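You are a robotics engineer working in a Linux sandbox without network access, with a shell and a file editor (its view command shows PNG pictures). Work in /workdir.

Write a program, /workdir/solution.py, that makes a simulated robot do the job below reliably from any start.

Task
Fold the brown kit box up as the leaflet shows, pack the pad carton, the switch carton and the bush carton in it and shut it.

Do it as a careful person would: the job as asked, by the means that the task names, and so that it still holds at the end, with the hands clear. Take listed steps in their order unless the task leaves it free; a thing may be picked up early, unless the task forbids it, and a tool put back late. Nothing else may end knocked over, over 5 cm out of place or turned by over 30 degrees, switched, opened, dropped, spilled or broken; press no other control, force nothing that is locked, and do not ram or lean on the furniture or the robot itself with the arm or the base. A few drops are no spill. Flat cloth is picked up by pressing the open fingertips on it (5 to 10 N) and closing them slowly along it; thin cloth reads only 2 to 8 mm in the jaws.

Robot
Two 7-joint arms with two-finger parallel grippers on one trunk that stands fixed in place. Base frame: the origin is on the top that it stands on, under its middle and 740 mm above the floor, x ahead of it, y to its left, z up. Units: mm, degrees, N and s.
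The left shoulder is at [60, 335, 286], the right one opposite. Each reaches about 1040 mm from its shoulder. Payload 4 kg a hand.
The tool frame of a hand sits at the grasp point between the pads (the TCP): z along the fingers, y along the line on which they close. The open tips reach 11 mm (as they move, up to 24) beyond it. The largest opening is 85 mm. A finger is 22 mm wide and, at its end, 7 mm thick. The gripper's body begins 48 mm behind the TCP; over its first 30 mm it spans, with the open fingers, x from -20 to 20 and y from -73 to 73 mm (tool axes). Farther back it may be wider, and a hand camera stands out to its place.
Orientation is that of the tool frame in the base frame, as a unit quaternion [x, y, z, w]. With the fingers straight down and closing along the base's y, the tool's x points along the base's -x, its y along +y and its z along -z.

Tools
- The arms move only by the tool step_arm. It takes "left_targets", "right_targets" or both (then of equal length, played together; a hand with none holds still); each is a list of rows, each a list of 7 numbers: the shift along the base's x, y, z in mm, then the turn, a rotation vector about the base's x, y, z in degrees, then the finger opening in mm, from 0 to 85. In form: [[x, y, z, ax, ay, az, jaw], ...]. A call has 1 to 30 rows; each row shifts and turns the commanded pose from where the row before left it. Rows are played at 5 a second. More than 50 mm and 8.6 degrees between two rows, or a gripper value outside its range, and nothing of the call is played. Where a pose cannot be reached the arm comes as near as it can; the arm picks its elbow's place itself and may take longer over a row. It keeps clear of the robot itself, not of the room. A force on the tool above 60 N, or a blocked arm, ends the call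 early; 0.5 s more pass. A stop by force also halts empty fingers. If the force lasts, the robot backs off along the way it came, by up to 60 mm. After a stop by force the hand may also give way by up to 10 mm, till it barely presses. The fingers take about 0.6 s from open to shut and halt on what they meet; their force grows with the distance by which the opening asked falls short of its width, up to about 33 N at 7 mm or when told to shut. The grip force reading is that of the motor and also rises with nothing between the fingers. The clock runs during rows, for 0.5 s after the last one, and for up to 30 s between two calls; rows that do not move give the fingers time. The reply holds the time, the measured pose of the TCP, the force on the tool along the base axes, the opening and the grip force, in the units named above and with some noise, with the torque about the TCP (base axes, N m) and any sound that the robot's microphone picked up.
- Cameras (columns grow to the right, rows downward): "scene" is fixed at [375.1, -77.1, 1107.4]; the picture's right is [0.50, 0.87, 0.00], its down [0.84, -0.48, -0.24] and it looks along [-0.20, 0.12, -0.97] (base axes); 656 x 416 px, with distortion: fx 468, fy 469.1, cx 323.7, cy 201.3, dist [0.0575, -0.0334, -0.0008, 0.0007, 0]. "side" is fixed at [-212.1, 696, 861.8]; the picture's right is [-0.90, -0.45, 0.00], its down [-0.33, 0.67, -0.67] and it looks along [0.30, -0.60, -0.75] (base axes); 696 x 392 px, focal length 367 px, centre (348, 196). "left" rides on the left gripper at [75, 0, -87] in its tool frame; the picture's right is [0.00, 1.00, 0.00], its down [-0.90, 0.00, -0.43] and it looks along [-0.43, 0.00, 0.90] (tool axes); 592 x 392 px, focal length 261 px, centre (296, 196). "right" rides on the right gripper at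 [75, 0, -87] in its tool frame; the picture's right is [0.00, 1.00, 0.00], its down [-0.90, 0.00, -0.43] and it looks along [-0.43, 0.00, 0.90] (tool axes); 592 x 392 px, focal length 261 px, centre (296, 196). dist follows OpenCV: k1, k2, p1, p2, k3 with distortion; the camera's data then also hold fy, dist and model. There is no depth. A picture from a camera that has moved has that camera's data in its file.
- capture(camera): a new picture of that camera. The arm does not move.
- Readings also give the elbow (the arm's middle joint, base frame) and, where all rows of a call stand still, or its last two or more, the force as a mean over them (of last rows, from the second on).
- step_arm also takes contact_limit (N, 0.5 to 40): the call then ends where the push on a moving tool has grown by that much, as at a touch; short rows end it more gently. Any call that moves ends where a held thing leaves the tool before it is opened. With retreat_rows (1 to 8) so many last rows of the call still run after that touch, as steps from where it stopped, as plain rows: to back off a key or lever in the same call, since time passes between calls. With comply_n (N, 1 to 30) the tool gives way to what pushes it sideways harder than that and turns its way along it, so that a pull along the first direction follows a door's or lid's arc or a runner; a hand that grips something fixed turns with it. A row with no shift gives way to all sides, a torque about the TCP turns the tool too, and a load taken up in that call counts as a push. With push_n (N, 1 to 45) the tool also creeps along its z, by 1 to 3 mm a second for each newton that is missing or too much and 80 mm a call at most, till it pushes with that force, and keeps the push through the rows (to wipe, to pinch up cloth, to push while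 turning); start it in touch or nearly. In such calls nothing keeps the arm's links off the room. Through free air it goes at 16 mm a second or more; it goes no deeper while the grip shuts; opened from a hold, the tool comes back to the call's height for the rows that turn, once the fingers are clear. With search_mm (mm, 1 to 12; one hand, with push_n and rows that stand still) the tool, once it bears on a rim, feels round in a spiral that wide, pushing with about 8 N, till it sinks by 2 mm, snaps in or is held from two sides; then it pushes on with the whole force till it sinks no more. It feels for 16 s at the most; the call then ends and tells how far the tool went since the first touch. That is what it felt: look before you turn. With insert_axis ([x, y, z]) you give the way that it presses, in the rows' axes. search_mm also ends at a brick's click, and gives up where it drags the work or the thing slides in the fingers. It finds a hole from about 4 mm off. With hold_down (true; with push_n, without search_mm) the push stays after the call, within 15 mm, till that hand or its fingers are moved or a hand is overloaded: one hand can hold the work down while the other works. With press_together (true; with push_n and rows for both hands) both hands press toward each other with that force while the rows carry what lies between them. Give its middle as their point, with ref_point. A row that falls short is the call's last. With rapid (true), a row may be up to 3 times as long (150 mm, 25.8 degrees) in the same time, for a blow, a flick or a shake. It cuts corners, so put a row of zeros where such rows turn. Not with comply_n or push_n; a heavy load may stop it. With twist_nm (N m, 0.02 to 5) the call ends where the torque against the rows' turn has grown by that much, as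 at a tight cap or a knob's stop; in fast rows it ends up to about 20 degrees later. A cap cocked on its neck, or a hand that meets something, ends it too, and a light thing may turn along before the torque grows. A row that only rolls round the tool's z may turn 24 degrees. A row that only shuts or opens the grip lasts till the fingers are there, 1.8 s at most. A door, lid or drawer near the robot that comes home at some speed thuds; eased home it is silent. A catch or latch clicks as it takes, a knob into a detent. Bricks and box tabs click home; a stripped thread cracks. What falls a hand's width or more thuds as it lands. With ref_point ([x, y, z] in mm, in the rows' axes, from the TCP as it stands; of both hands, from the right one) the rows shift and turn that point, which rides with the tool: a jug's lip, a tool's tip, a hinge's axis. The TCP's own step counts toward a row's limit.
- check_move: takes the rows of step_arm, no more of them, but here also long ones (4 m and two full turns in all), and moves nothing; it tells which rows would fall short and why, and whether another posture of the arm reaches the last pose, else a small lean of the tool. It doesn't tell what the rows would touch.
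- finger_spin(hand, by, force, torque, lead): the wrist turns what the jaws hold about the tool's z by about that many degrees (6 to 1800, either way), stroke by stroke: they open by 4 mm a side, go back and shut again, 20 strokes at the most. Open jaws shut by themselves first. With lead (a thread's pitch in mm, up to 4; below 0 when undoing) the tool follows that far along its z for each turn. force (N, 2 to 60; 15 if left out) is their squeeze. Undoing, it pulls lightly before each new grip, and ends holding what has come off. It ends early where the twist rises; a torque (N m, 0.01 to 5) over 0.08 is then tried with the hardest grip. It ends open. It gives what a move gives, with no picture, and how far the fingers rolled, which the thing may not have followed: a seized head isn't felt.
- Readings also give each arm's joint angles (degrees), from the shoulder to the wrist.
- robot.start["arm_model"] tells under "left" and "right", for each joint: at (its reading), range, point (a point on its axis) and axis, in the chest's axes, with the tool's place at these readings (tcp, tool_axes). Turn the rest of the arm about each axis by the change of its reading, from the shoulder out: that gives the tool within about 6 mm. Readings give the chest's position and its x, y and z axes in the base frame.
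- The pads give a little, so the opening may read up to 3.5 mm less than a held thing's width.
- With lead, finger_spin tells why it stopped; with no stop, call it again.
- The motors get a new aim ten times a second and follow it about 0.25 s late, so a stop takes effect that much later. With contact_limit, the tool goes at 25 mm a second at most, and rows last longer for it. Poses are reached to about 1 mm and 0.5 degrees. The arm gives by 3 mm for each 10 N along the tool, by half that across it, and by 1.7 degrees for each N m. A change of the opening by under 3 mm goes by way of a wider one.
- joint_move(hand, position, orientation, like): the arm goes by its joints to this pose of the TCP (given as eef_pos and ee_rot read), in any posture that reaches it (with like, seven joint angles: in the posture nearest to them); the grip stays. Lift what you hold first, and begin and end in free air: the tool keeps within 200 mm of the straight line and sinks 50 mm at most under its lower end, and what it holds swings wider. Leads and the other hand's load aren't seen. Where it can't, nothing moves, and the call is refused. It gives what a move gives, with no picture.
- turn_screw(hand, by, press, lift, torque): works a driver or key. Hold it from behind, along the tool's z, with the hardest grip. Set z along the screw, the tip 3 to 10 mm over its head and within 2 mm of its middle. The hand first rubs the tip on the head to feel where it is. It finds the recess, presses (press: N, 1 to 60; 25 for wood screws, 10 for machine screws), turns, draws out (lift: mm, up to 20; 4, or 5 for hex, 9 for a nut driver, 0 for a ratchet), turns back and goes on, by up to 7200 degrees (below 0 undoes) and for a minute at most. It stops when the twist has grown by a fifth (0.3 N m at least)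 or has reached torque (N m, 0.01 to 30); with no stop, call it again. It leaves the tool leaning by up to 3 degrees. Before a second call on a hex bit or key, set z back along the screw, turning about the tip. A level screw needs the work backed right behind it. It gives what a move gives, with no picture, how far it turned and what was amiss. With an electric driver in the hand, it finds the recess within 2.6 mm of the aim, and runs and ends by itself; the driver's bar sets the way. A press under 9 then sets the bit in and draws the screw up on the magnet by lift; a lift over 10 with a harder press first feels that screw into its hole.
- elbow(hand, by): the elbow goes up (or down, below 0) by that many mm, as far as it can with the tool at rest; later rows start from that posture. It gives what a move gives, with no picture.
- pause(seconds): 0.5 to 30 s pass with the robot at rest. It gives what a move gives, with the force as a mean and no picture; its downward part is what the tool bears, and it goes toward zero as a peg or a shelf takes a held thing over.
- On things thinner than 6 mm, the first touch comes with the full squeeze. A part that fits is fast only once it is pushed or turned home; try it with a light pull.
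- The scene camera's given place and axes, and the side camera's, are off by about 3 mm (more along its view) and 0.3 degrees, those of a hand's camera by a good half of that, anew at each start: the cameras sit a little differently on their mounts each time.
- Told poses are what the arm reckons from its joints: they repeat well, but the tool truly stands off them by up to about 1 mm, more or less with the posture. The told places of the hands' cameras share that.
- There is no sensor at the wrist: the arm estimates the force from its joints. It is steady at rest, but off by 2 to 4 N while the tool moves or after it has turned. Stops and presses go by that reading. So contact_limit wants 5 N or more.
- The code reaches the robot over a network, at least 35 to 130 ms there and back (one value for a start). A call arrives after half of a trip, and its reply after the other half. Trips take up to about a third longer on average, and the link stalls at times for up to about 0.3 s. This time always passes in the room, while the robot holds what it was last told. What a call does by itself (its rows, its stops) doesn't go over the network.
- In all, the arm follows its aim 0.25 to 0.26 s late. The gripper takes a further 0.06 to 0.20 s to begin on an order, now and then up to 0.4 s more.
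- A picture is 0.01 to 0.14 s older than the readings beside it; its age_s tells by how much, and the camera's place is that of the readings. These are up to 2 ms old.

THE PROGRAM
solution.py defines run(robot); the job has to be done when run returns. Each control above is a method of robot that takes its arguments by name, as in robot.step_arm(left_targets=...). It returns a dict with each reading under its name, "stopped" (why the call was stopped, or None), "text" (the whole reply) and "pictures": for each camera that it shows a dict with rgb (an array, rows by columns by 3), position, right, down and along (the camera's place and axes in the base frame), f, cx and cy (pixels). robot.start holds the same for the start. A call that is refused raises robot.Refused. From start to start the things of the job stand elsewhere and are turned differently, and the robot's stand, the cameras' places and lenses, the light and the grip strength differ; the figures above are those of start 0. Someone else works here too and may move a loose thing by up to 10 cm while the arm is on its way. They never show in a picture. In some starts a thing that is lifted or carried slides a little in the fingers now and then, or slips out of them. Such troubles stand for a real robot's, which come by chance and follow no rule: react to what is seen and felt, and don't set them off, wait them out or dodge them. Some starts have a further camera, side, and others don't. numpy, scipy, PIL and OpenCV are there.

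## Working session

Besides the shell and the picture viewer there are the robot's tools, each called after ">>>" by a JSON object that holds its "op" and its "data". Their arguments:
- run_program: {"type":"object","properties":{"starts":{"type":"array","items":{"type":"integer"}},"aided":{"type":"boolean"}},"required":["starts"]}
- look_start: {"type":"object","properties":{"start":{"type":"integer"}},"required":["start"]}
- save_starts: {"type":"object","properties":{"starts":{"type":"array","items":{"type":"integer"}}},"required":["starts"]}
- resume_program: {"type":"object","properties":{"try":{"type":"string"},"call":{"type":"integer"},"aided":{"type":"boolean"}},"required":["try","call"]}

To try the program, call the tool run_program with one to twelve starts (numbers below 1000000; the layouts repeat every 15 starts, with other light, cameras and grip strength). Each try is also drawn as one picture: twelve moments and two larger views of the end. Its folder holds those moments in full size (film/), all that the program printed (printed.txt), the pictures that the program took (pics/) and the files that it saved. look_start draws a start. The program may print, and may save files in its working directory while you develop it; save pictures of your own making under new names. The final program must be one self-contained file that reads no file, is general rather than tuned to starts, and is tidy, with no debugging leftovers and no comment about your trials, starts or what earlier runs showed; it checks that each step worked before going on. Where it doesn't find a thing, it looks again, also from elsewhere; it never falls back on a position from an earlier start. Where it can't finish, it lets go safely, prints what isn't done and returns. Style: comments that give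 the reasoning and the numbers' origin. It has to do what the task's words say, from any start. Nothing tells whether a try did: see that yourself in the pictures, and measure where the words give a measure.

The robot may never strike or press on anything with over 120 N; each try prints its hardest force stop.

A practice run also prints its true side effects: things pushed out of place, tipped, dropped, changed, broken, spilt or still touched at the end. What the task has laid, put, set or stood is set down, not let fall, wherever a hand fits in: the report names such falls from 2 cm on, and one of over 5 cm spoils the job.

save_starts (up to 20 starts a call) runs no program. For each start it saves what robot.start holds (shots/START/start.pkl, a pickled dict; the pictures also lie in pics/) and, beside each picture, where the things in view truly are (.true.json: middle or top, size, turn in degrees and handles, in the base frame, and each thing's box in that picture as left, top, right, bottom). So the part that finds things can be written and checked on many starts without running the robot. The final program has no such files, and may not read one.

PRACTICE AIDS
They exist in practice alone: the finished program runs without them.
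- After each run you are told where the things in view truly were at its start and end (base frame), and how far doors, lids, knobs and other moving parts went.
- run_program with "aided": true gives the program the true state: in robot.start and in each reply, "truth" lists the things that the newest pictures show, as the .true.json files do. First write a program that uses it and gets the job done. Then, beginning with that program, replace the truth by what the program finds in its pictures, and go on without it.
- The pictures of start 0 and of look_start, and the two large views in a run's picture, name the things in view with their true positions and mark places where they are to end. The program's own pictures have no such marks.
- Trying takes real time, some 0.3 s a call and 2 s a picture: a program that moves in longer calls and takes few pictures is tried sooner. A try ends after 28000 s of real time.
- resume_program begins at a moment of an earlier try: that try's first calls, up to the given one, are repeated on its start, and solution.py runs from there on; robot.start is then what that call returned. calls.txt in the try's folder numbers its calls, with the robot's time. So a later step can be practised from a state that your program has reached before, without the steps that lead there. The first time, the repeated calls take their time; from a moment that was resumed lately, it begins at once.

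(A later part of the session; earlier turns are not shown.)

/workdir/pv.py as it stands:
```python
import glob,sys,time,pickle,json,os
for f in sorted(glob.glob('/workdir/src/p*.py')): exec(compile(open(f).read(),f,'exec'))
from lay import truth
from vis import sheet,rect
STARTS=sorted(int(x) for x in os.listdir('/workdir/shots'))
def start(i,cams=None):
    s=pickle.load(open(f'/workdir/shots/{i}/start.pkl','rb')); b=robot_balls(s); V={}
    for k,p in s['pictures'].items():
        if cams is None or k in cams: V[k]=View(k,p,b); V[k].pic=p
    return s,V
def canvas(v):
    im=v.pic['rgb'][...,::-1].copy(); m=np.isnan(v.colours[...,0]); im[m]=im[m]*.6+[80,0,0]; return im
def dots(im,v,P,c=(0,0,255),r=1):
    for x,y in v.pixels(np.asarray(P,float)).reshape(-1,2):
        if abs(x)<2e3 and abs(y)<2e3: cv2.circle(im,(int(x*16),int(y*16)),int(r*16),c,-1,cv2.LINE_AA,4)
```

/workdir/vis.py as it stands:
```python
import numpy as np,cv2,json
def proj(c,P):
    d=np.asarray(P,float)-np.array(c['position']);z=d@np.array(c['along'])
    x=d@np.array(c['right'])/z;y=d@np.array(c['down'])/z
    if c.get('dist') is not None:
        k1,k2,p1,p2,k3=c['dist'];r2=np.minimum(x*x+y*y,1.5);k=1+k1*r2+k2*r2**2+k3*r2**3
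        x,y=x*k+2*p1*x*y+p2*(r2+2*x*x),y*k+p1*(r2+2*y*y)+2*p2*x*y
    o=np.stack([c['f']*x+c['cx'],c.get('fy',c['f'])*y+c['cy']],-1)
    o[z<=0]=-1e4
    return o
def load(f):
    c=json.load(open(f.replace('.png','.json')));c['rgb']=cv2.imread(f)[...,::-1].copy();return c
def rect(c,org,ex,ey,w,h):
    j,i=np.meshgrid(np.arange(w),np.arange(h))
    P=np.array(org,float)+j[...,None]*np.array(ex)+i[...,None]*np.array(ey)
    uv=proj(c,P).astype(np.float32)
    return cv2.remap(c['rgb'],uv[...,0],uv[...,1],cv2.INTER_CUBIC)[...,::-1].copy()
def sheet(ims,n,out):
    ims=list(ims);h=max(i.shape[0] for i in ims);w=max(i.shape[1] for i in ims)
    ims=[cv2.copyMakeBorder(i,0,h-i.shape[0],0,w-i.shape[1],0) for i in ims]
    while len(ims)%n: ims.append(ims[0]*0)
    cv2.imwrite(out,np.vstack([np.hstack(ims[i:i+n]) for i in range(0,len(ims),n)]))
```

```bash
cd /workdir && cat src/p6_work.py
```

```text
# ---------------------------------------------------------------- the handwork

class Hands(Eyes):
    """Brings the hands to their work, and the work to the hands. Poses are in the box frame."""

    def go(self, hand, path, **options):
        path = [self.box.pose(pose) for pose in path]
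        trace = self.room.rehearse(hand, self.joints(hand), [self.told[hand]] + path)[0]
        gaps = self.room.clearance(hand, trace, np.full(len(trace), path[-1].jaw), [self.balls(OTHER[hand])], -60)
        if gaps.min() < min(0, gaps[0] - 2):
            raise Unreachable("the %s arm would touch something" % hand)
        if not self.play(hand, path, **options):
            raise Trouble("the %s hand was stopped" % hand)

    def give(self, hand, force):
        """How far beyond a pose the hand must be told to go to push with a force there."""
        turn = rz(self.box.yaw)
        return turn.T @ compliance(hand, self.joints(hand)) @ turn @ force

    def here(self, hand):
        told = self.told[hand]
        return Pose(self.box.from_base(self.measured(hand).p), rz(-self.box.yaw) @ told.R, told.jaw)

    def insist(self, hand, pose):
        """Make up for what the arm has given way at a pose. Returns that shift."""
        short = pose.p - self.here(hand).p
        short *= min(1, 8 / max(norm(short), 1e-6))
        self.go(hand, [shifted(pose, short)])
        return short

    def still_there(self, place):
        if not self.spot_box() or shift_between(place, self.box) > 25:
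            raise Trouble("the box isn't where it was")

    def engage(self, job, newtons=32):
        """Set one hand to hold the box (32 N hold it against some 20 N) and bring the other
        to the start of a job."""
        place, best = self.box, None
        for plan in plans(self.room, job, place, {hand: self.joints(hand) for hand in HANDS})[:12]:
            hand, other, hold = plan.hand, OTHER[plan.hand], HOLDS[job.hold][plan.hold]
            holder, merit = self.room.rehearse(other, plan.hold_q, [place.pose(pose) for pose in hold])
            merit = min(merit, self.room.rehearse(
                hand, plan.q, [place.pose(pose) for pose in job.paths[plan.way]],
                [(arm_balls(other, holder[-1], 0.0), RADII)])[1])
            if merit > (best[0] if best else 0):
                best = merit, plan, holder
            if merit > 0.7 * plan.merit:
                break
        if best is None:
            raise Unreachable("the arms can't reach the work")
        _, plan, holder = best
        hand, other, hold = plan.hand, OTHER[plan.hand], HOLDS[job.hold][plan.hold]
        self.note("plan", plan, best[0])  # dev
        self.withdraw(hand)
        if self.holding != (other, job.hold, plan.hold, newtons) or np.abs(holder[-1] - self.joints(other)).max() > 20:
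            self.withdraw(other)
            self.make_way(hand, holder[[0, -1]])
            self.travel(other, place.pose(hold[0]), plan.hold_q, self.things())
            self.still_there(place)
            if job.hold != "front":
                give = self.give(other, -newtons * Z)  # an arm far off its aim counts as blocked
                self.go(other, [shifted(hold[1], 3 * Z)], mm=20)
                self.holding = other, job.hold, plan.hold, newtons
                self.go(other, [shifted(hold[1], give * min(1, 27 / norm(give)) - Z)], mm=7, rest=1)
        self.travel(hand, self.box.pose(job.paths[plan.way][0]), plan.q, self.things())
        self.still_there(self.box)
        return hand, job.ways[plan.way], plan.hold

    def arrange(self, stages, elsewhere):
        """Have the box lie where a step of the first of some stages can be done, with no carton
        in the way. Returns that step."""
        for _ in range(6):
            self.see_box()
            jobs, angles = [], dict(self.angles)
            for stage in stages:
                jobs.append([step.job(angles, step.name, step.top) for step in stage])
                for step in stage:
                    angles.update(step.result)
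            merits = [suits(self.room, job, self.box, {}, moved=False) for job in jobs[0]]
            k = int(np.argmax(merits))
            if merits[k] > 0.12 and not elsewhere:
                low = hand_balls(*jobs[0][k].stack)[..., 9:11, :].reshape(-1, 3)
                if jobs[0][k].hold:
                    self.clear_away(self.box.to_base(low[low[:, 2] < 45]), 22, [self.box])
                return stages[0][k]
            self.move_box(jobs, elsewhere)
            elsewhere = False
        raise Trouble("the box doesn't get to where the arms reach it")

    def move_box(self, jobs, elsewhere):
        """Slide the box to a better place: by a side if one stands up, else by friction."""
        grips, dots = carry_job(self.angles), card_dots(self.angles)[::2]

        def toll(place):
            return (0.3 * len(self.in_the_way(place.to_base(dots), 35)) + ramp(footing(self.room, place), 45, -15)
                    + 20 * (elsewhere and shift_between(self.box, place) < 30)
                    + 20 * bool(grips and suits(self.room, grips, place, {}, moved=False) < 0.35))

        routes = Routes(self.room, self.angles, self.box, grips)
        goal = good_place(self.room, jobs if grips else jobs[:1], routes, bool(grips), toll)
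        self.note("move", goal, routes.length(goal))  # dev
        for hand in HANDS:
            self.withdraw(hand)
        for _ in range(5):
            route = routes.to(goal)
            self.clear_away(np.vstack([place.to_base(dots) for place in route]), 20, route)
            self.carry(route, grips) if grips else self.drag(route)
            if shift_between(self.box, goal) < 10:
                return
            routes = Routes(self.room, self.angles, self.box, grips)
            if np.isinf(routes.length(goal)):
                return

    def reach_along(self, route, poses):
        """Bring a hand over one of some poses with which it can go far along the box's route."""
        place = self.box
        for count in sorted({len(route), len(route) * 2 // 3 + 1, len(route) // 3 + 1, 1})[::-1]:
            part = route[:count]
            paths = [[place.pose(shifted(pose, 65 * Z))] + [p.pose(pose) for p in [place] + part]
                     for pose in poses]
            try:
                hand, k = self.alone(paths)
            except Unreachable:
                continue
            self.still_there(place)
            return hand, poses[k], part
        raise Trouble("no arm reaches the box to move it")

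    def carry(self, route, grips):
        hand, grip, route = self.reach_along(route, [grips.ways[k] for k in np.nonzero(grips.merit > 0.7)[0]])
        self.go(hand, [grip], mm=20)
        self.go(hand, [grip._replace(jaw=0)], jaw=85, rest=3)
        start = self.measured(hand)
        if self.holds(hand, CARD):
            self.play(hand, [place.pose(grip._replace(jaw=0)) for place in route], mm=14, laden=True)
            end = self.measured(hand)
            yaw = self.box.yaw + turn_between(start.R, end.R)[2]
            self.box = Place(*(end.p - rz(yaw) @ grip.p)[:2], wrap(yaw))
        self.let_go(hand, grip.jaw)
        self.see_box()

    def drag(self, route):
        # The pads grip card better than the bench does. The blank's weight is centred at y = 65.
        presses = [pressing((0, y, CARD), azimuth, tilt, flip) for y in (65, 40, 90, 10)
                   for tilt, flip in ((20, 1), (20, -1), (40, 1)) for azimuth in range(0, 360, 30)]
        hand, press, route = self.reach_along(route, presses)
        press = shifted(press, self.give(hand, -8 * Z) - Z)
        self.go(hand, [shifted(press, 10 * Z), press], mm=15)
        self.play(hand, [place.pose(press) for place in route], mm=8)
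        self.withdraw(hand)
        self.box = route[-1]
        self.see_box()

    def in_the_way(self, points, gap):
        return [name for name, carton in self.cartons.items()
                if len(points) and cdist(carton_dots(carton)[:, :2], points[:, :2]).min() < gap]

    def dots_around(self, name):
        """Dots on the box and on all cartons but one."""
        cartons = {**self.cartons, **self.packed_cartons()}
        return np.vstack([self.box.to_base(card_dots(self.angles))]
                         + [carton_dots(carton) for other, carton in cartons.items() if other != name])

    def clear_away(self, points, gap, places):
        """Put the cartons aside that lie near some points, clear of the box at some places."""
        self.see_cartons()
        for _ in range(6):
            near = self.in_the_way(points, gap)
            for name in near:
                try:
                    self.put_aside(name, places)
                    break
                except Unreachable:  # one of the others may hem it in
                    if name == near[-1]:
                        raise Trouble("the %s carton can't be put aside" % name)
            if not near:
                return

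    def put_aside(self, name, places):
        carton = self.cartons[name]
        radius = np.hypot(*carton.size[:2]) / 2
        needed = np.vstack([place.to_base(card_dots(self.angles)[::3]) for place in [self.box] + places])
        spots = self.room.places(25, [0]) * [1, 1, 0]
        reaches = np.array([norm((spots - SHOULDER * MIRROR[hand])[:, :2]) for hand in HANDS]).min(0)
        slack = np.min([self.room.inside(spots) - radius - 10, self.room.gaps(spots + 70 * Z) - 80,
                        cdist(spots[:, :2], needed[:, :2]).min(1) - radius - 40,
                        cdist(spots[:, :2], self.dots_around(name)[:, :2]).min(1) - radius - 28,
                        reaches - 200, 680 - reaches], 0)
        home = places[-1].to_base(0 * Z)
        free = self.room.gaps(np.linspace(spots, home, 12) + 70 * Z).min(0)
        cost = (norm(spots[:, :2] - carton.place[:2]) + 2 * norm(spots - home)
                - 8 * np.minimum(slack, 30) - 4 * np.minimum(free, 100))
        chosen = []
        for spot in spots[slack > 0][np.argsort(cost[slack > 0])]:
            if all(norm(spot - other) > 70 for other in chosen):
                chosen.append(spot)
        for spot in chosen[:10]:
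            try:
                return self.move_carton(name, [
                    Carton(Place(*spot[:2], carton.place.yaw + turn), carton.size, 0)
                    for turn in (0, 45, -45, 90, -90, 135, -135, 180)])
            except Unreachable:
                continue
        raise Unreachable("there is no spot for the %s carton" % name)

    def move_carton(self, name, goals):
        """Pick a carton up and set it down at one of some goals."""
        seen = self.cartons[name]
        paths, ends = carton_paths(self.room, seen, goals, self.dots_around(name))
        hand, k = self.alone(paths)
        (over, at, *way, to), goal = paths[k], ends[k]
        self.note("carton", name, hand, goal)  # dev
        self.see_carton(name)
        now = self.cartons[name]
        turn = wrap(2 * (now.place.yaw - seen.place.yaw)) / 2
        if now.size != seen.size or abs(turn) > 10 or norm(np.subtract(now.place, seen.place)[:2]) > 15:
            raise Trouble("the %s carton isn't where it was" % name)
        at = now.place._replace(yaw=turn).pose(shifted(at, -seen.place.to_base(0 * Z)))
        self.play(hand, [shifted(at, 40 * Z)._replace(jaw=over.jaw)], mm=20)
        if not self.play(hand, [at._replace(jaw=over.jaw)], contact_limit=8):
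            raise Trouble("the fingers don't get down beside the %s carton" % name)
        width = at.jaw
        at, to, *way = (pose._replace(jaw=width - 10) for pose in (at, to, *way))  # the full squeeze takes 7 mm
        self.play(hand, [at], jaw=85, rest=3)
        arrived = self.deliver(hand, [shifted(at, 10 * Z)] + way, to, width, goal.z > 0)
        if not arrived and self.holds(hand, width):
            last = np.argmin([norm(pose.p - self.told[hand].p) for pose in way])
            self.deliver(hand, way[last::-1], at, width, False)
        self.resync(hand)
        self.let_go(hand, width + 7)
        if not arrived:
            self.find_carton(name, self.told[hand].p * [1, 1, 0])
            raise Trouble("the %s carton didn't get to its place" % name)
        self.cartons[name] = goal
        self.see_carton(name)

    def deliver(self, hand, way, end, width, into_box):
        """Take a held carton along a way and down till it stands. True if that is at the end pose."""
        if not (self.holds(hand, width) and self.play(hand, way, mm=25, degrees=8, laden=True)):
            return False
        if into_box:  # only now is the box seen from close by
            before = self.box
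            if not self.spot_box() or shift_between(before, self.box) > 25:
                return False
            end = end._replace(p=self.box.to_base(before.from_base(end.p)))
        for limit in (6, 8):  # the force reading's own swings can end a first go
            above = self.told[hand].p[2] - end.p[2]
            if above > 7 and self.holds(hand, width):
                self.play(hand, [shifted(end, above * Z), shifted(end, -3 * Z)], laden=True, contact_limit=limit)
        self.note("put", hand, self.measured(hand).p[2] - end.p[2])  # dev
        return self.holds(hand, width) and self.measured(hand).p[2] < end.p[2] + 14


class Packer(Hands):
    """The leaflet's steps."""

    def lift_edge(self, hand, way, name, length):
        """Raise a flat panel by friction: the fingers stand on the bench, press on its edge
        towards the crease with 14 N, and carry the edge along its arc against the crease's
        200 N mm. Returns once the edge stays clear of the bench."""
        crease = way.crease
        for newtons in (14, 14, 17, 17):
            if self.angles.get(name, 0) > 9:
                return
            self.go(hand, [way.at(length + 8, 4)], mm=25)
            bias = self.force(hand)
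            self.go(hand, [way.at(length + 8, -3.5), way.at(length - 2, -3.5)], mm=5)
            for _ in range(3):
                give = self.give(hand, -newtons * crease.out - 2 * Z) - crease.out
                self.go(hand, [shifted(self.here(hand), give)], rest=1)
                if (self.force(hand) - bias) @ rz(self.box.yaw) @ crease.out > 0.8 * newtons:
                    break
            self.note("pre", hand)  # dev
            hinge = shifted(self.here(hand), -(length + 1) * crease.out)
            self.go(hand, [shifted(hinge, length * crease.ray(a) + self.give(
                hand, 200 / length * crease.ray(a + 90) - newtons * crease.ray(a)))
                for a in np.linspace(0, 50, 7)[1:]], mm=30)
            self.go(hand, [way.at(length + 14, 45), way.at(length + 14, 60)], mm=15)
            self.gauge(name, 20, sweep(name, 0, 40))
        if self.angles[name] <= 9:
            raise Trouble("the %s doesn't come up from the bench" % name)

    def fold(self, step):
        name, length, rest = step.name, PANELS[step.name].length, step.result[step.name]
        hand, way, _ = self.engage(fold_job(self.angles, name, step.top))
        self.lift_edge(hand, way, name, length)
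        start = min(self.angles[name], 20)
        self.go(hand, [way.at(length + 12, 40), way.against((0, 0), start, length, gap=12)], mm=20)
        over = [way.against((0, 0), a, length) for a in np.linspace(start, step.top, 15)]
        self.go(hand, over, mm=15)
        self.insist(hand, over[-1])
        self.wait(SET_TIME)
        self.note("top", hand)  # dev
        self.angles.update(step.result)
        self.go(hand, [way.against((0, 0), a, length, gap=5) for a in np.linspace(step.top, rest - 8, 8)[1:]], mm=20)
        self.withdraw(hand)
        self.check(step)

    def fold_ear(self, step):
        name, now = step.name, self.angles[step.name]
        hand, way, _ = self.engage(ear_job(self.angles, name, step.top), 22)
        self.go(hand, [way.at(now, 14)], mm=20)
        self.go(hand, [way.at(a) for a in np.linspace(now, step.top, 12)], mm=20)
        self.wait(SET_TIME)
        self.note("top", hand)  # dev
        self.angles.update(step.result)
        self.go(hand, [way.at(a) for a in (120, 100, 75, 60)] + way.nudge() * ("front" in name), mm=18)
        self.withdraw(hand)
        self.check(step)

    def check(self, step):
        rest = step.result[step.name]
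        self.inspect(step.name, rest, rest - 9, sweep(step.name, -40 * ("ear" in step.name), rest + 20))

    def roll_over(self, step):
        hand, way, _ = self.engage(roll_job(self.angles, step.name, step.top))
        path, end, out = roll_path(way), 18 * np.sign(way.lean), way.crease.out
        if self.angles.get("front wall", 0) < 20:
            edge = Pusher(Crease("wall top", {}), way.along, way.lean, way.flip)
            self.lift_edge(hand, edge, "inner wall", 60.9 if way.along else 57.9)  # on a tab, or between them
            self.go(hand, [way.at(124, 4, along=end)], mm=20)
        else:
            self.go(hand, [way.at(85, 85, along=end), way.at(85, 45, along=end)], mm=20)
            path = path[6:]
        self.angles.update(zip(FRONT, (50, 25, 75)))  # where it springs back to unless it latches
        bias = self.force(hand)
        self.go(hand, path, mm=9)
        self.note("over", hand)  # dev
        self.latch(hand, way, bias)
        self.angles.update(step.result)

    def latch(self, hand, way, bias):
        """The tabs are over their slots only while the inner wall lies flat against the ears.
        The lower finger draws it there with 12 N, twice what the creases take and well short
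        of what drags the box, and the upper finger presses the wall top down."""
        def draw(pose_at, newtons):
            nonlocal pull
            for _ in range(4):
                self.go(hand, [pose_at(pull)], mm=5, rest=2)
                short = newtons + (self.force(hand) - bias) @ rz(self.box.yaw) @ out
                if abs(short) < 2:
                    break
                pull = min(pull + np.clip(short * soft, -4, 4), 12)

        end, out, clicks = 18 * np.sign(way.lean), way.crease.out, self.clicks
        soft = self.give(hand, out) @ out + 0.2  # mm a newton, the fingers' give included
        pull = 12 * soft - 7.5
        self.go(hand, [way.at(-17, 28, -1, end), way.at(-7, 22, -1, end), way.at(pull - 2, 15, -1, end)], mm=5)
        draw(lambda pull: way.at(pull, 8, -1, end), 13)
        self.note("pull", hand, pull)  # dev
        self.go(hand, [way.at(pull, 64 - 92 * abs(sin(way.lean)), -1, end), way.astride(pull, 64, 0)], mm=6, jaw=10)
        for newtons in (11, 14, 17):
            draw(lambda pull: way.astride(pull, 64, 13), newtons)
            self.note("draw", hand, pull)  # dev
            rest = self.force(hand)[2]  # dev
            press = shifted(way.astride(pull + 1.5, 53, 13), self.give(hand, -(23 + newtons) * Z))
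            self.go(hand, [way.astride(pull, 58, 13), press], mm=4, rest=2)
            self.note("press", hand)  # dev
            if self.clicks > clicks:  # that comes at 80 degrees; 42 N press the wall top square
                self.angles.update(dict.fromkeys(FRONT, 90))
                more = np.clip(42 - self.force(hand)[2] + bias[2], 0, 16)
                self.play(hand, [self.box.pose(shifted(press, self.give(hand, -more * Z)))], mm=3, rest=4)
                self.note("more", hand, more, rest, bias[2])  # dev
                break
        self.go(hand, [way.astride(-8, 66, 13), way.astride(-20, 72, 0)])
        self.withdraw(hand)
        if self.clicks == clicks:
            raise Trouble("the tabs haven't clicked home")

    def raise_back(self, step):
        """The lid is first carried up by its flap. That holds it straight, so that the back
        wall's crease is the one to yield; it then stays the softer of the two."""
        hand, way, _ = self.engage(raise_job(self.angles, step.name, step.top))
        start = self.angles.get("back wall", 0)
        if start < 15:
            self.go(hand, [way.round_flap(start, 95, 50)], mm=20)
            self.go(hand, [way.round_flap(start, 95, 0)], rest=2)
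            up = [way.round_flap(a, 95 + a / 4, 0) for a in range(18, 73, 6)]
            self.go(hand, up, mm=25)
            self.wait(SET_TIME)
            self.go(hand, up[:0:-1], mm=30)
            self.go(hand, [way.round_flap(24, 101, 50)], rest=2)
            self.go(hand, [way.round_flap(24, 101, 50, 60)], mm=20)
            start = self.gauge("back wall", 24, sweep("back wall", 0, 50))
            if start < 15:
                raise Trouble("the lid has sunk back")
        self.go(hand, [shifted(way.behind(start, 30), 85 * Z), way.behind(start, 30)], mm=25, degrees=8, jaw=30)
        self.go(hand, [way.behind(a) for a in np.linspace(start, step.top + 9, 12)], mm=25)
        self.wait(SET_TIME)
        self.note("top", hand)  # dev
        self.go(hand, [way.behind(a, 8) for a in np.linspace(95, 28, 10)]
                + [way.behind(28, 35), shifted(way.behind(28, 35), 80 * Z)], mm=25)
        self.inspect("back wall", 39, 28, sweep("back wall", 0, 70))

    def pack(self, step):
        name = step.name
        for hand in HANDS:
            self.withdraw(hand)
        self.see_box()
        self.see_cartons()
        for again in (False, True):
            slot = self.box.to_base((SLOTS[name], 3, 0))
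            try:
                self.move_carton(name, [Carton(Place(*slot[:2], self.box.yaw + turn), self.cartons[name].size, CARD)
                                        for turn in (90, -90)])
                break
            except Unreachable:
                if again:
                    raise
                self.put_aside(name, [self.box])  # where it can be taken another way
        carton = self.cartons[name]
        corners = self.box.from_base(carton.place.to_base(oblong(*carton.size[:2])))
        if (np.abs(corners[:, :2]) > (84, 66)).any():  # the wings and the flap need the rest
            raise Trouble("the %s carton doesn't lie clear inside the box" % name)
        del self.cartons[name]
        self.packed[name] = carton._replace(place=Place(*corners.mean(0)[:2], carton.place.yaw - self.box.yaw))

    def shut(self, step):
        rear, way, k = self.engage(shut_job(self.angles, step.name, step.top))
        front, tucker, start = OTHER[rear], TUCKERS[k], lid_slope(self.angles)

        def on_flap(lid, flap, gap=0):
            slope = 90 - lid
            return tucker.at(*((-173.4, 52.9) + link(163, slope) + link(27, slope - flap)
                               + link(CARD / 2 + gap, slope - flap + 90)))

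        # The front hand keeps the box from sliding till the lid is pressed more down than forward.
        self.go(front, [tucker.at(20, 36), tucker.at(2, 36)], mm=20)
        self.go(rear, [way.behind(start, 30)] + way.swing(start), mm=20)
        self.go(rear, [way.on_lid(45, 105), way.on_lid(55, 84)], mm=8)
        self.note("wings", rear)  # dev
        self.go(rear, [way.on_lid(55, 80, 85), way.on_lid(66, 76, 85), way.on_lid(66, 81, 85)], mm=8)
        self.note("stop", rear)  # dev
        # At 97 degrees the flap's edge just clears the front wall.
        self.go(front, [tucker.at(50, 36), tucker.at(50, 110), on_flap(66, 58, 10)], mm=20)
        self.go(rear, [way.on_lid(66, 83, 85)])
        self.go(front, [on_flap(66, flap) for flap in np.linspace(60, 109, 7)])
        short = self.insist(front, on_flap(66, 109))
        self.note("flap", front)  # dev
        self.go(rear, [way.on_lid(71, 81, 85)], mm=4)
        self.go(front, [shifted(on_flap(lid, 109), short) for lid in (70, 74, 77.5)], mm=6)
        self.note("down", front)  # dev
        self.go(rear, [way.on_lid(79, 78, 85)], mm=4)
        self.note("in", rear)  # dev
        self.go(front, [shifted(on_flap(77.5, 109), -25 * Y)], mm=6)
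        self.go(rear, [way.on_lid(step.top + 1.5, 76, 85)], mm=4)
        self.wait(SET_TIME)
        self.note("shut", rear)  # dev
        self.go(rear, [shifted(way.on_lid(90, 70, 85), 10 * Z), shifted(way.on_lid(90, 60, 85), 90 * Z)], mm=15)
        self.go(front, [tucker.at(40, 130)], mm=20)
        self.angles.update(step.result)
        ajar = itertools.product(range(16, 90, 2), range(10, 60, 7), [64])
        down = [(89, lid, 88 if lid > 80 else 55) for lid in range(60, 97)]
        self.inspect("lid", 91, 85, [{**self.angles, **dict(zip(LID, state))} for state in [*ajar, *down]])

    def work(self):
        """Go through the stages. A step that fails is begun again from a fresh look."""
        doers = {fold_job: self.fold, ear_job: self.fold_ear, roll_job: self.roll_over,
                 raise_job: self.raise_back, pack_job: self.pack, shut_job: self.shut}
        failures, elsewhere = 0, False
        while self.stages:
            try:
                step = self.arrange(self.stages, elsewhere)
                self.note("step", step.name)  # dev
                doers[step.job](step)
            except Trouble as why:
                failures, elsewhere = failures + 1, isinstance(why, Unreachable)
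                if failures > 9:
                    raise
                print("Trying again, as %s." % why)
                self.note("retry", why)  # dev
                self.hands_off()
                if isinstance(why, Blocked):
                    self.room.barred.append(why.goal)
                    self.go_home()
                continue
            failures, elsewhere = 0, False
            self.room.barred.clear()
            self.stages[0].remove(step)
            self.stages = [stage for stage in self.stages if stage]


def run(robot):
    packer = Packer(robot)
    try:
        packer.survey()
        packer.work()
        packer.go_home()
        print("The box is folded, packed and shut.")
    except (Trouble, robot.Refused) as why:
        left = [step.name + " carton" * (step.name in SLOTS) for stage in packer.stages for step in stage]
        print("Giving up, as %s. Not done: %s." % (why, ", ".join(left)))
        packer.hands_off()
```

```bash
cd /workdir && cat prim.py mock.py mm lg an ed.py
```

```text
# ---------------------------------------------------------------- development harness
import pickle,time,traceback
LOG=open('log.txt','w'); REC=[]; MAXFAIL=5
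def log(*a,**k): print(*a,file=LOG,**k); LOG.flush()
short=lambda k:''.join(w[:2] for w in k.split())
ints=lambda p:[int(round(float(x))) for x in p]
class Spy:
    def __init__(s,robot): s.r=robot; s.start=robot.start; s.Refused=robot.Refused; s.th={}; s.fresh=set(); s.n=0; s.shot={}; s.take(robot.start); s.start=dict(robot.start); s.fix()
    def fix(s):
        if s.start['time_s']>3:
            s.start['pictures']={}
            for c in('scene','side','left','right'):
                try: s.start['pictures'].update(s.capture(camera=c)['pictures'])
                except s.Refused: pass
    def take(s,r):
        t=r.get('truth') or []
        if isinstance(t,dict): t=t['things']
        for x in t: k=x['name'].replace('brown kit box ','').replace('lid wing','wing').replace('lid flap','flap'); s.th[k]=x; s.fresh.add(k)
    def __getattr__(s,name):
        def call(**k):
            s.n+=1; r=getattr(s.r,name)(**k)
            if name=='capture':
                s.take(r); p=dict(r['pictures'][k['camera']]); p['rgb']=cv2.imencode('.png',p['rgb'])[1]; s.shot[k['camera']]=p
            else:
                s.fresh=set(); s.shot={}
                ex=[l.replace('the force on the tool','')[11:70] for l in r['text'].split('\n') if ('heard' in l or 'out of reach' in l or 'stopped' in l) and 'as much as was' not in l and not ('left the tool' in l and 'move_carton' not in str(traceback.extract_stack()))]
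                if ex: log(' {#%d'%s.n,*ex,'}',end='')
            return r
        return call
D=lambda a,b:np.r_[a[0]-b[0],a[1]-b[1],wrap(a[2]-b[2])]
class W(Packer):
    last={}
    def record(s,kind,args):
        s.views(); r=s.robot
        REC.append(dict(kind=kind,args=args,n=r.n,reply={k:v for k,v in s.reply.items() if k not in('pictures','text','truth')},pics=r.shot,box=s.box and tuple(s.box),angles=dict(s.angles),
            cartons={k:(tuple(c.place),c.size,c.z) for k,c in {**s.cartons,**s.packed_cartons()}.items()},th=dict(r.th),fresh=set(r.fresh)))
    def true(s,n):
        t=s.robot.th.get(n); return Place(*t['centre'][:2],t['yaw']) if n in s.robot.fresh else None
    def survey(s):
        s.record('start',())
        if s.reply['time_s']>8: return s.resumed()
        v=s.views
        def views():
            s.views=v; s.pictured is s.reply or s.record('round',()); s.views=views; return v()
        s.views=views; super().survey(); s.views=v
        log('bench',ints(s.room.bench),*s.cameras.part,end=''); s.box_error(); [s.carton_error(n) for n in s.cartons]
    def resumed(s):
        s.room=Room(*map(Place._make,ROOMS[LAYOUT][1]))
        for h in HANDS: s.withdraw(h)
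        V=s.views(); th=s.robot.th; at=lambda n:Place(*th[n]['centre'][:2],th[n]['yaw']); s.box=at('brown kit box'); s.angles=a={k:v for k,v in s.true_angles().items() if abs(v)>4}
        for n in CARTONS:
            if n+' carton' not in th: s.packed[n]=Carton(Place(SLOTS[n],3,90),CARTONS[n].size,3); continue
            c=s.cartons[n]=s.lying(at(n+' carton'),CARTONS[n].size); p=s.box.from_base([*c.place[:2],0])
            if np.abs(p).max()<85: s.packed[n]=s.cartons.pop(n)._replace(place=Place(*p[:2],c.place.yaw-s.box.yaw))
        done=lambda t:t.name in s.packed if t.name in SLOTS else a.get(t.name,0)>t.result[t.name]-9
        s.stages=[g for g in([t for t in g if not done(t)] for g in s.stages) if g]
    def box_error(s):
        t=s.true('brown kit box')
        if t and shift_between(t,s.box)>6: log(' (ERR',ints(D(s.box,t)),')',end='')
        s.changes()
    def carton_error(s,n):
        t=s.true(n+' carton'); c=s.cartons[n]
        if t and norm(D(c.place,t)[:2])>6: log(' (ERR',n,ints(D(c.place,t)),')',end='')
        if c.size!=CARTONS[n].size: log(' SIDE',n,end='')
    def spot_box(s,doubtful=()):
        if not doubtful: s.record('box',())
        old=s.box; ok=super().spot_box(doubtful)
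        if not ok: log(' UNSEEN#%d'%s.robot.n,end='')
        if shift_between(old,s.box)>9: log(' (box',ints(D(s.box,old)),')',end='')
        s.box_error(); return ok
    def gauge(s,name,e,states,earlier=()):
        s.record('gauge',(name,e,states)); g=super().gauge(name,e,states,earlier); log(' g%d'%g,end=''); return g
    def see_carton(s,n):
        s.record('carton',(n,)); old=s.cartons[n].place
        try: super().see_carton(n)
        finally:
            if norm(D(s.cartons[n].place,old)[:2])>8: log(' (%s#%d'%(n,s.robot.n),ints(D(s.cartons[n].place,old)),')',end='')
            s.carton_error(n)
    def looks(s,*p):
        for k,v in enumerate(super().looks(*p)):
            if k: log(' LOOK#%d'%s.robot.n,end=''); s.record('look',())
            yield v
    def true_angles(s): return {k:v['now'] for k,v in s.robot.th.items() if 'now' in v and k in PANELS}
    def changes(s):
        ch={k:v for k,v in s.true_angles().items() if abs(v-s.last.get(k,0))>2 and v>-20}; s.last.update(ch); b=s.robot.th.get('brown kit box')
        if ch: log(' ->',' '.join(f"{short(k)}={v:.0f}" for k,v in ch.items()),end='')
        if b and b['tilt']>2: log(' TILT',b['tilt'],end='')
    def note(s,tag,*a):
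        if tag=='step': return log('\n#%d t%.0f'%(s.robot.n,s.reply['time_s']),short(a[0]),ints(s.box),end=' ')
        if tag=='plan': return log(a[0].hand[0]+str(a[0].way),'h%d'%a[0].hold,'%.1f'%a[1],end='')
        if tag=='move': return log('\n#%d MOVE'%s.robot.n,ints(s.box),ints(a[0]),end='')
        if tag=='carton': return log(' C',a[0],a[1][0],ints(a[2].place),end='')
        if tag=='refused': return log(' REFUSED',a[0],ints(s.joints(a[0])),ints(a[1]),ints(s.joints(OTHER[a[0]])),end='')
        if tag=='hop': return np.abs(s.joints(a[0])-a[1]).max()>28 and log(' HOPOFF',a[0],ints(a[1]),ints(s.joints(a[0])),ints(s.joints(OTHER[a[0]])),end='')
        if tag=='retry':
            s.last['fails']=s.last.get('fails',0)+1; log('\n#%d RETRY'%s.robot.n,a[0],end='')
            if s.last['fails']>MAXFAIL: raise Trouble('enough')
            return
        h=a[0]; B=rz(s.box.yaw)
        if tag=='pre' or tag=='put' and abs(a[1])<3: return
        log(' |',tag,*ints(a[1:]),'F%s'%str(ints(B.T@s.force(h))).replace(' ',''),end='')
        if s.robot.th:
            s.robot.capture(camera=h); s.changes(); b=s.robot.th['brown kit box']; new=Place(*b['centre'][:2],b['yaw'])
            if shift_between(new,s.box)>9: log(' (at',ints([*s.box.from_base(b['centre'])[:2],new.yaw-s.box.yaw]),')',end='')
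def harness(robot,cls):
    d=cls(Spy(robot))
    try: d.survey(); d.work(); d.go_home(); log('\nDONE t%.0f'%d.reply['time_s'])
    except Exception as e: log('\nFAILED',traceback.format_exc()[-700:] if not isinstance(e,Trouble) else e)
    finally: pickle.dump(REC,open('rec.pkl','wb'))
# offline kinematic run of the whole logic with ideal perception
from pv import *
ROOMS=json.load(open('/workdir/tmp/rooms.json'))
class Fake:
    class Refused(Exception): pass
    def __init__(s,i):
        s.rng=np.random.default_rng(i); A=(0,2,8,9,10,12,13); j=i if i<15 else s.rng.choice([k for k in STARTS if (k%15 in A)==(i%15 in A)])
        s.start=pickle.load(open(f'/workdir/shots/{j}/start.pkl','rb')); s.q={h:np.array(s.start[h+'_joint angles']) for h in HANDS}
        s.jaw={h:85. for h in HANDS}; s.t=0; s.calls=0; s.room=Room(*map(Place._make,ROOMS[str(i%15)]+s.rng.normal(0,[[3,3,.3],[5,5,2]])*(i>14))); s.warn=[]; s.tag=''
    def rep(s):
        s.calls+=1; r={'time_s':s.t,'stopped':None,'text':''}
        for h in HANDS:
            _,_,p,R=forward(h,s.q[h]); r.update({h+'_eef_pos':p,h+'_ee_rot':Rotation.from_matrix(R).as_quat(),h+'_width':s.jaw[h],h+'_joint angles':s.q[h],h+'_wrist_force':np.zeros(3)})
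        return r
    def check(s,h,tr,kind,miss=0):
        o=[(arm_balls(OTHER[h],s.q[OTHER[h]],s.jaw[OTHER[h]]),RADII)]
        g=s.room.clearance(h,tr,np.full(len(tr),s.jaw[h])).min(); g2=s.room.clearance(h,tr,np.full(len(tr),s.jaw[h]),o).min(); j=joint_room(tr).min()
        if g2<3 or j<2 or miss>2:
            import traceback; fr=[f for f in traceback.extract_stack() if 'src/' in f.filename and f.name not in('go','play','hop','travel')][-1]
            s.warn.append(f'{fr.name}:{fr.lineno} {kind} room{g:.0f} arm{g2:.0f} j{j:.0f} miss{miss:.0f} q6 {np.abs(tr[:,5]).min():.0f}')
    def pause(s,seconds): s.t+=seconds; return s.rep()
    def step_arm(s,left_targets=None,right_targets=None,**k):
        h='left' if left_targets else 'right'; rows=left_targets or right_targets; assert len(rows)<=30
        _,_,p,R=forward(h,s.q[h]); P=[]
        for r in rows:
            assert norm(np.array(r[:3]))<=50 and norm(np.array(r[3:6]))<=8.6,r
            p=p+r[:3]; R=about(r[3:6],1)@R; P.append(Pose(p,R,r[6]))
        tr,miss=follow(h,[s.q[h]],P+P[-1:]*2); s.q[h]=tr[-1,0]; s.jaw[h]=rows[-1][6]; s.t+=.2*len(rows)+.65; s.check(h,tr[:,0],'rows',miss[0])
        return s.rep()
    def joint_move(s,hand,position,orientation,like):
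        s.check(hand,np.linspace(s.q[hand],like,10),'hop'); s.q[hand]=np.array(like); s.t+=2.3; return s.rep()
class M(Packer):
    def survey(s,i):
        s.room=s.robot.room; th=truth(i%15); b=th['brown kit box']; s.box=Place(*b['centre'][:2],b['yaw']); s.t0=time.process_time(); s.look_round(130)
        for n in CARTONS: t=th[n+' carton']; s.cartons[n]=Carton(Place(*t['centre'][:2],t['yaw']),CARTONS[n].size,0)
    def see_box(s,*a,**k): pass
    def views(s,*a): return []
    def gauge(s,n,e,*a): s.angles[n]=e; return e
    def spot_box(s,*a): s.box=Place(*(s.box+s.robot.rng.normal(0,[1.5,1.5,.5]))); return True
    def see_cartons(s): pass
    def see_carton(s,*a): pass
    def holds(s,*a): return True
    def note(s,tag,*a):
        if tag=='retry': pickle.dump((tuple(s.room.bench),s.room.blocks,tuple(s.box),s.angles,[{k:(tuple(c.place),*c[1:]) for k,c in d.items()} for d in(s.cartons,s.packed)],s.robot.q),open('tmp/retry%s.pkl'%sys.argv[1],'wb'))
        if tag=='press': s.clicks+=2
        for w in s.robot.warn: print('   !',w)
        s.robot.warn=[]
        r=lambda p:[int(x) for x in p]
        if tag=='step': s.st=''.join(w[:2] for w in a[0].split()); print(f'[{s.robot.t:.0f}s cpu{time.process_time()-s.t0:.0f}]' if a[0]=='E N D' else '.',end='')
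        if tag=='plan' and a[1]<.35: print(s.st,'%.1f'%a[1],end='')
        if tag=='move': print(' M%d,%d,%d'%tuple(a[0]),end=' ')
        if tag=='carton' and not a[2].z: print(' '+a[0],end='')
        sys.stdout.flush()
_way=Room.way
def way(s,*a):
    t=time.time(); w=_way(s,*a)
    if w is None or time.time()-t>3: os.makedirs('tmp/ways',exist_ok=True); pickle.dump((tuple(s.bench),s.blocks,a),open('tmp/ways/%s_%d.pkl'%(sys.argv[1],time.time()%1e5),'wb'))
    return w
Room.way=way
if __name__=='__main__':
  for i in map(int,sys.argv[1:]):
    print(i,'L%d'%(i%15),end=' '); m=M(Fake(i)); m.survey(i)
    try: m.work(); m.note('step','E N D'); print(m.robot.calls,'calls',__import__('resource').getrusage(0).ru_maxrss//1000,'MB')
    except Trouble as e: print('FAILED',e)
#!/bin/bash
# mock runs on two cores
cd /workdir; export OMP_NUM_THREADS=1
printf '%s\n' "$@" | xargs -P2 -I{} sh -c 'timeout 900 python3 mock.py {} > tmp/m_{}.txt 2>&1'
for i in "$@"; do cat tmp/m_$i.txt; done
#!/bin/bash
for d in $(ls -d /workdir/runs/* | tail -${1:-1} | head -${2:-99}); do echo "== ${d##*/}"; sed 's/, /,/g' $d/log.txt; echo; done
#!/usr/bin/env python3
# anomalies in the logs of a run
import sys,glob,re
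for d in sorted(glob.glob('/workdir/runs/%s*'%sys.argv[1])):
    t=open(d+'/log.txt').read().replace(', ',','); out=[]
    for l in t.split('\n'):
        if re.search('RETRY|FAILED|DONE|Error|File',l): out.append(l[:90]); continue
        x=re.findall(r'\((?:ERR|box|at) \[.*?\]|LOOK#\d+|UNSEEN#\d+|SIDE \w+|REFUSED|HOPOFF|TILT \S+|\{.*?\}',l); x=[y.strip('(') for y in x if 'k,click' not in y]
        x+=[m[0] for m in re.finditer(r'(?:pad|bush|switch)#\d+ \[(-?\d+),(-?\d+)',l) if abs(int(m[1]))+abs(int(m[2]))>20]
        if 'MOVE' in l: x=[l.split()[3]]+x
        if ' li ' in l: x+=re.findall(r'li=\d+ fl=\d+ g\d+|g\d+',l)
        if x: out.append(' '.join([l.split()[0],l.split()[2] if 'MOVE' not in l else 'M']+x))
    print(d.split('_')[-1],'side'*('side' in t[:60]),' | '.join(out))
import sys
def sub(f,a,b,n=1):
    f='/workdir/'+f; s=open(f).read(); assert s.count(a)>=1,('missing',a[:60]); assert n==0 or s.count(a)==n,('count',s.count(a),a[:60]); open(f,'w').write(s.replace(a,b))
def between(f,a,b,new):
    f='/workdir/'+f; s=open(f).read(); i=s.index(a); j=s.index(b,i) if b else len(s); open(f,'w').write(s[:i]+new+s[j:])
```

```bash
cd /workdir && cat tmp/k1.py pv.py; ls tmp | head -80; cat tmp/m_30.txt tmp/m_55.txt; cat lay.py
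```

```text
from pv import *
I=lambda p:str(np.round(p).astype(int).tolist()).replace(' ','')
for i in sys.argv[1:]:
    b,blocks,box,A,(C,P),q=pickle.load(open('tmp/retry%s.pkl'%i,'rb')); e=Packer.__new__(Packer); e.room=r=Room(Place(*b),Place(*b)); r.blocks=blocks; e.box=Place(*box); e.angles=A
    e.cartons,e.packed=({k:Carton(Place(*c[0]),*c[1:]) for k,c in d.items()} for d in(C,P)); print(I(box),{k:I(c.place) for k,c in e.cartons.items()})
    n='switch'; slot=e.box.to_base((SLOTS[n],3,0)); G=[Carton(Place(*slot[:2],e.box.yaw+t),e.cartons[n].size,3) for t in(90,-90)]; d=e.dots_around(n)
    print(I(slot),len(carton_grips(e.cartons[n],d,14)),list(carton_grips(G[0],d,6))); rt=carton_route(r,e.cartons[n],G[0],d); print(rt is not None and I(rt[::2]))
    paths,ends=carton_paths(r,e.cartons[n],G,d); print(len(paths))
    for h in HANDS: print(h,[round(r.options(h,stacked([p[k:k+1] for p in paths])).merit.max(initial=0),1).item() for k in range(15)],r.options(h,stacked(paths)).merit.max(initial=0))
import glob,sys,time,pickle,json,os
for f in sorted(glob.glob('/workdir/src/p*.py')): exec(compile(open(f).read(),f,'exec'))
from lay import truth
from vis import sheet,rect
STARTS=sorted(int(x) for x in os.listdir('/workdir/shots'))
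def start(i,cams=None):
    s=pickle.load(open(f'/workdir/shots/{i}/start.pkl','rb')); b=robot_balls(s); V={}
    for k,p in s['pictures'].items():
        if cams is None or k in cams: V[k]=View(k,p,b); V[k].pic=p
    return s,V
def canvas(v):
    im=v.pic['rgb'][...,::-1].copy(); m=np.isnan(v.colours[...,0]); im[m]=im[m]*.6+[80,0,0]; return im
def dots(im,v,P,c=(0,0,255),r=1):
    for x,y in v.pixels(np.asarray(P,float)).reshape(-1,2):
        if abs(x)<2e3 and abs(y)<2e3: cv2.circle(im,(int(x*16),int(y*16)),int(r*16),c,-1,cv2.LINE_AA,4)
A.txt
B.txt
a.jpg
all_scene.jpg
all_side.jpg
c1.py
d1.py
d2.py
d3.py
e033.py
e1.py
e2.py
e3.py
e4.py
e5.py
e6.py
e7.py
ed.py
h1.py
h2.py
k1.py
l1.py
m1.txt
m2.txt
m_0.txt
m_1.txt
m_10.txt
m_11.txt
m_12.txt
m_13.txt
m_14.txt
m_17.txt
m_19.txt
m_2.txt
m_23.txt
m_24.txt
m_25.txt
m_27.txt
m_28.txt
m_3.txt
m_30.txt
m_38.txt
m_40.txt
m_43.txt
m_45.txt
m_47.txt
m_5.txt
m_55.txt
m_57.txt
m_6.txt
m_60.txt
m_7.txt
m_75.txt
m_8.txt
m_9.txt
mall.txt
mm.txt
o1.txt
p1.py
p2.py
p3.py
r1.py
retry30.pkl
retry55.pkl
room30.pkl
rooms.json
rp.py
s.png
s0.png
src_ctx6
w1.py
w2.py
w3.py
ways
x1.py
30 L0 . M219,69,176  pad switch bush....   ! engage:66 rows room35 arm35 j1 miss0 q6 16
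 M138,150,225 ..ribaea 0.3...... switchTrying again, as no arm reaches.
 M112,158,222 . switch. bush M172,150,182 .[910s cpu150]442 calls 210 MB
55 L10 . M214,67,175  pad switch bush.... M146,140,221 ..ribaea 0.2. M114,154,-130 ..... switchTrying again, as no arm reaches.
 M92,152,220 . switchTrying again, as no arm reaches.
 M106,160,210 . switch. bush M106,148,-130 .[973s cpu215]478 calls 220 MB
import json,glob,os,sys,pickle,numpy as np
def truth(i):
    th={}
    for f in glob.glob(f'/workdir/shots/{i}/pics/*.true.json'):
        for t in json.load(open(f))['things']: th[t['name']]=t
    return th
if __name__=='__main__':
  for i in map(int,sys.argv[1:]):
    if not os.path.exists(f'/workdir/shots/{i}'): continue
    th=truth(i); s=pickle.load(open(f'/workdir/shots/{i}/start.pkl','rb'))
    b=th['brown kit box']; a=np.radians(b['yaw']); c=np.array(b['centre'][:2])
    M=np.array([[np.cos(a),np.sin(a)],[-np.sin(a),np.cos(a)]])
    f=lambda p:np.round(M@(np.array(p[:2])-c)).astype(int).tolist()
    print(i,i%15,'c',c,b['yaw'],b['size'][:2],'|',[f(th[k+' carton']['centre']) if k+' carton' in th else None for k in('pad','switch','bush')], (f(th['leaflet']['centre']),round(th['leaflet']['yaw']-np.degrees(a))%360) if 'leaflet' in th else '','side' in s['pictures'])
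```

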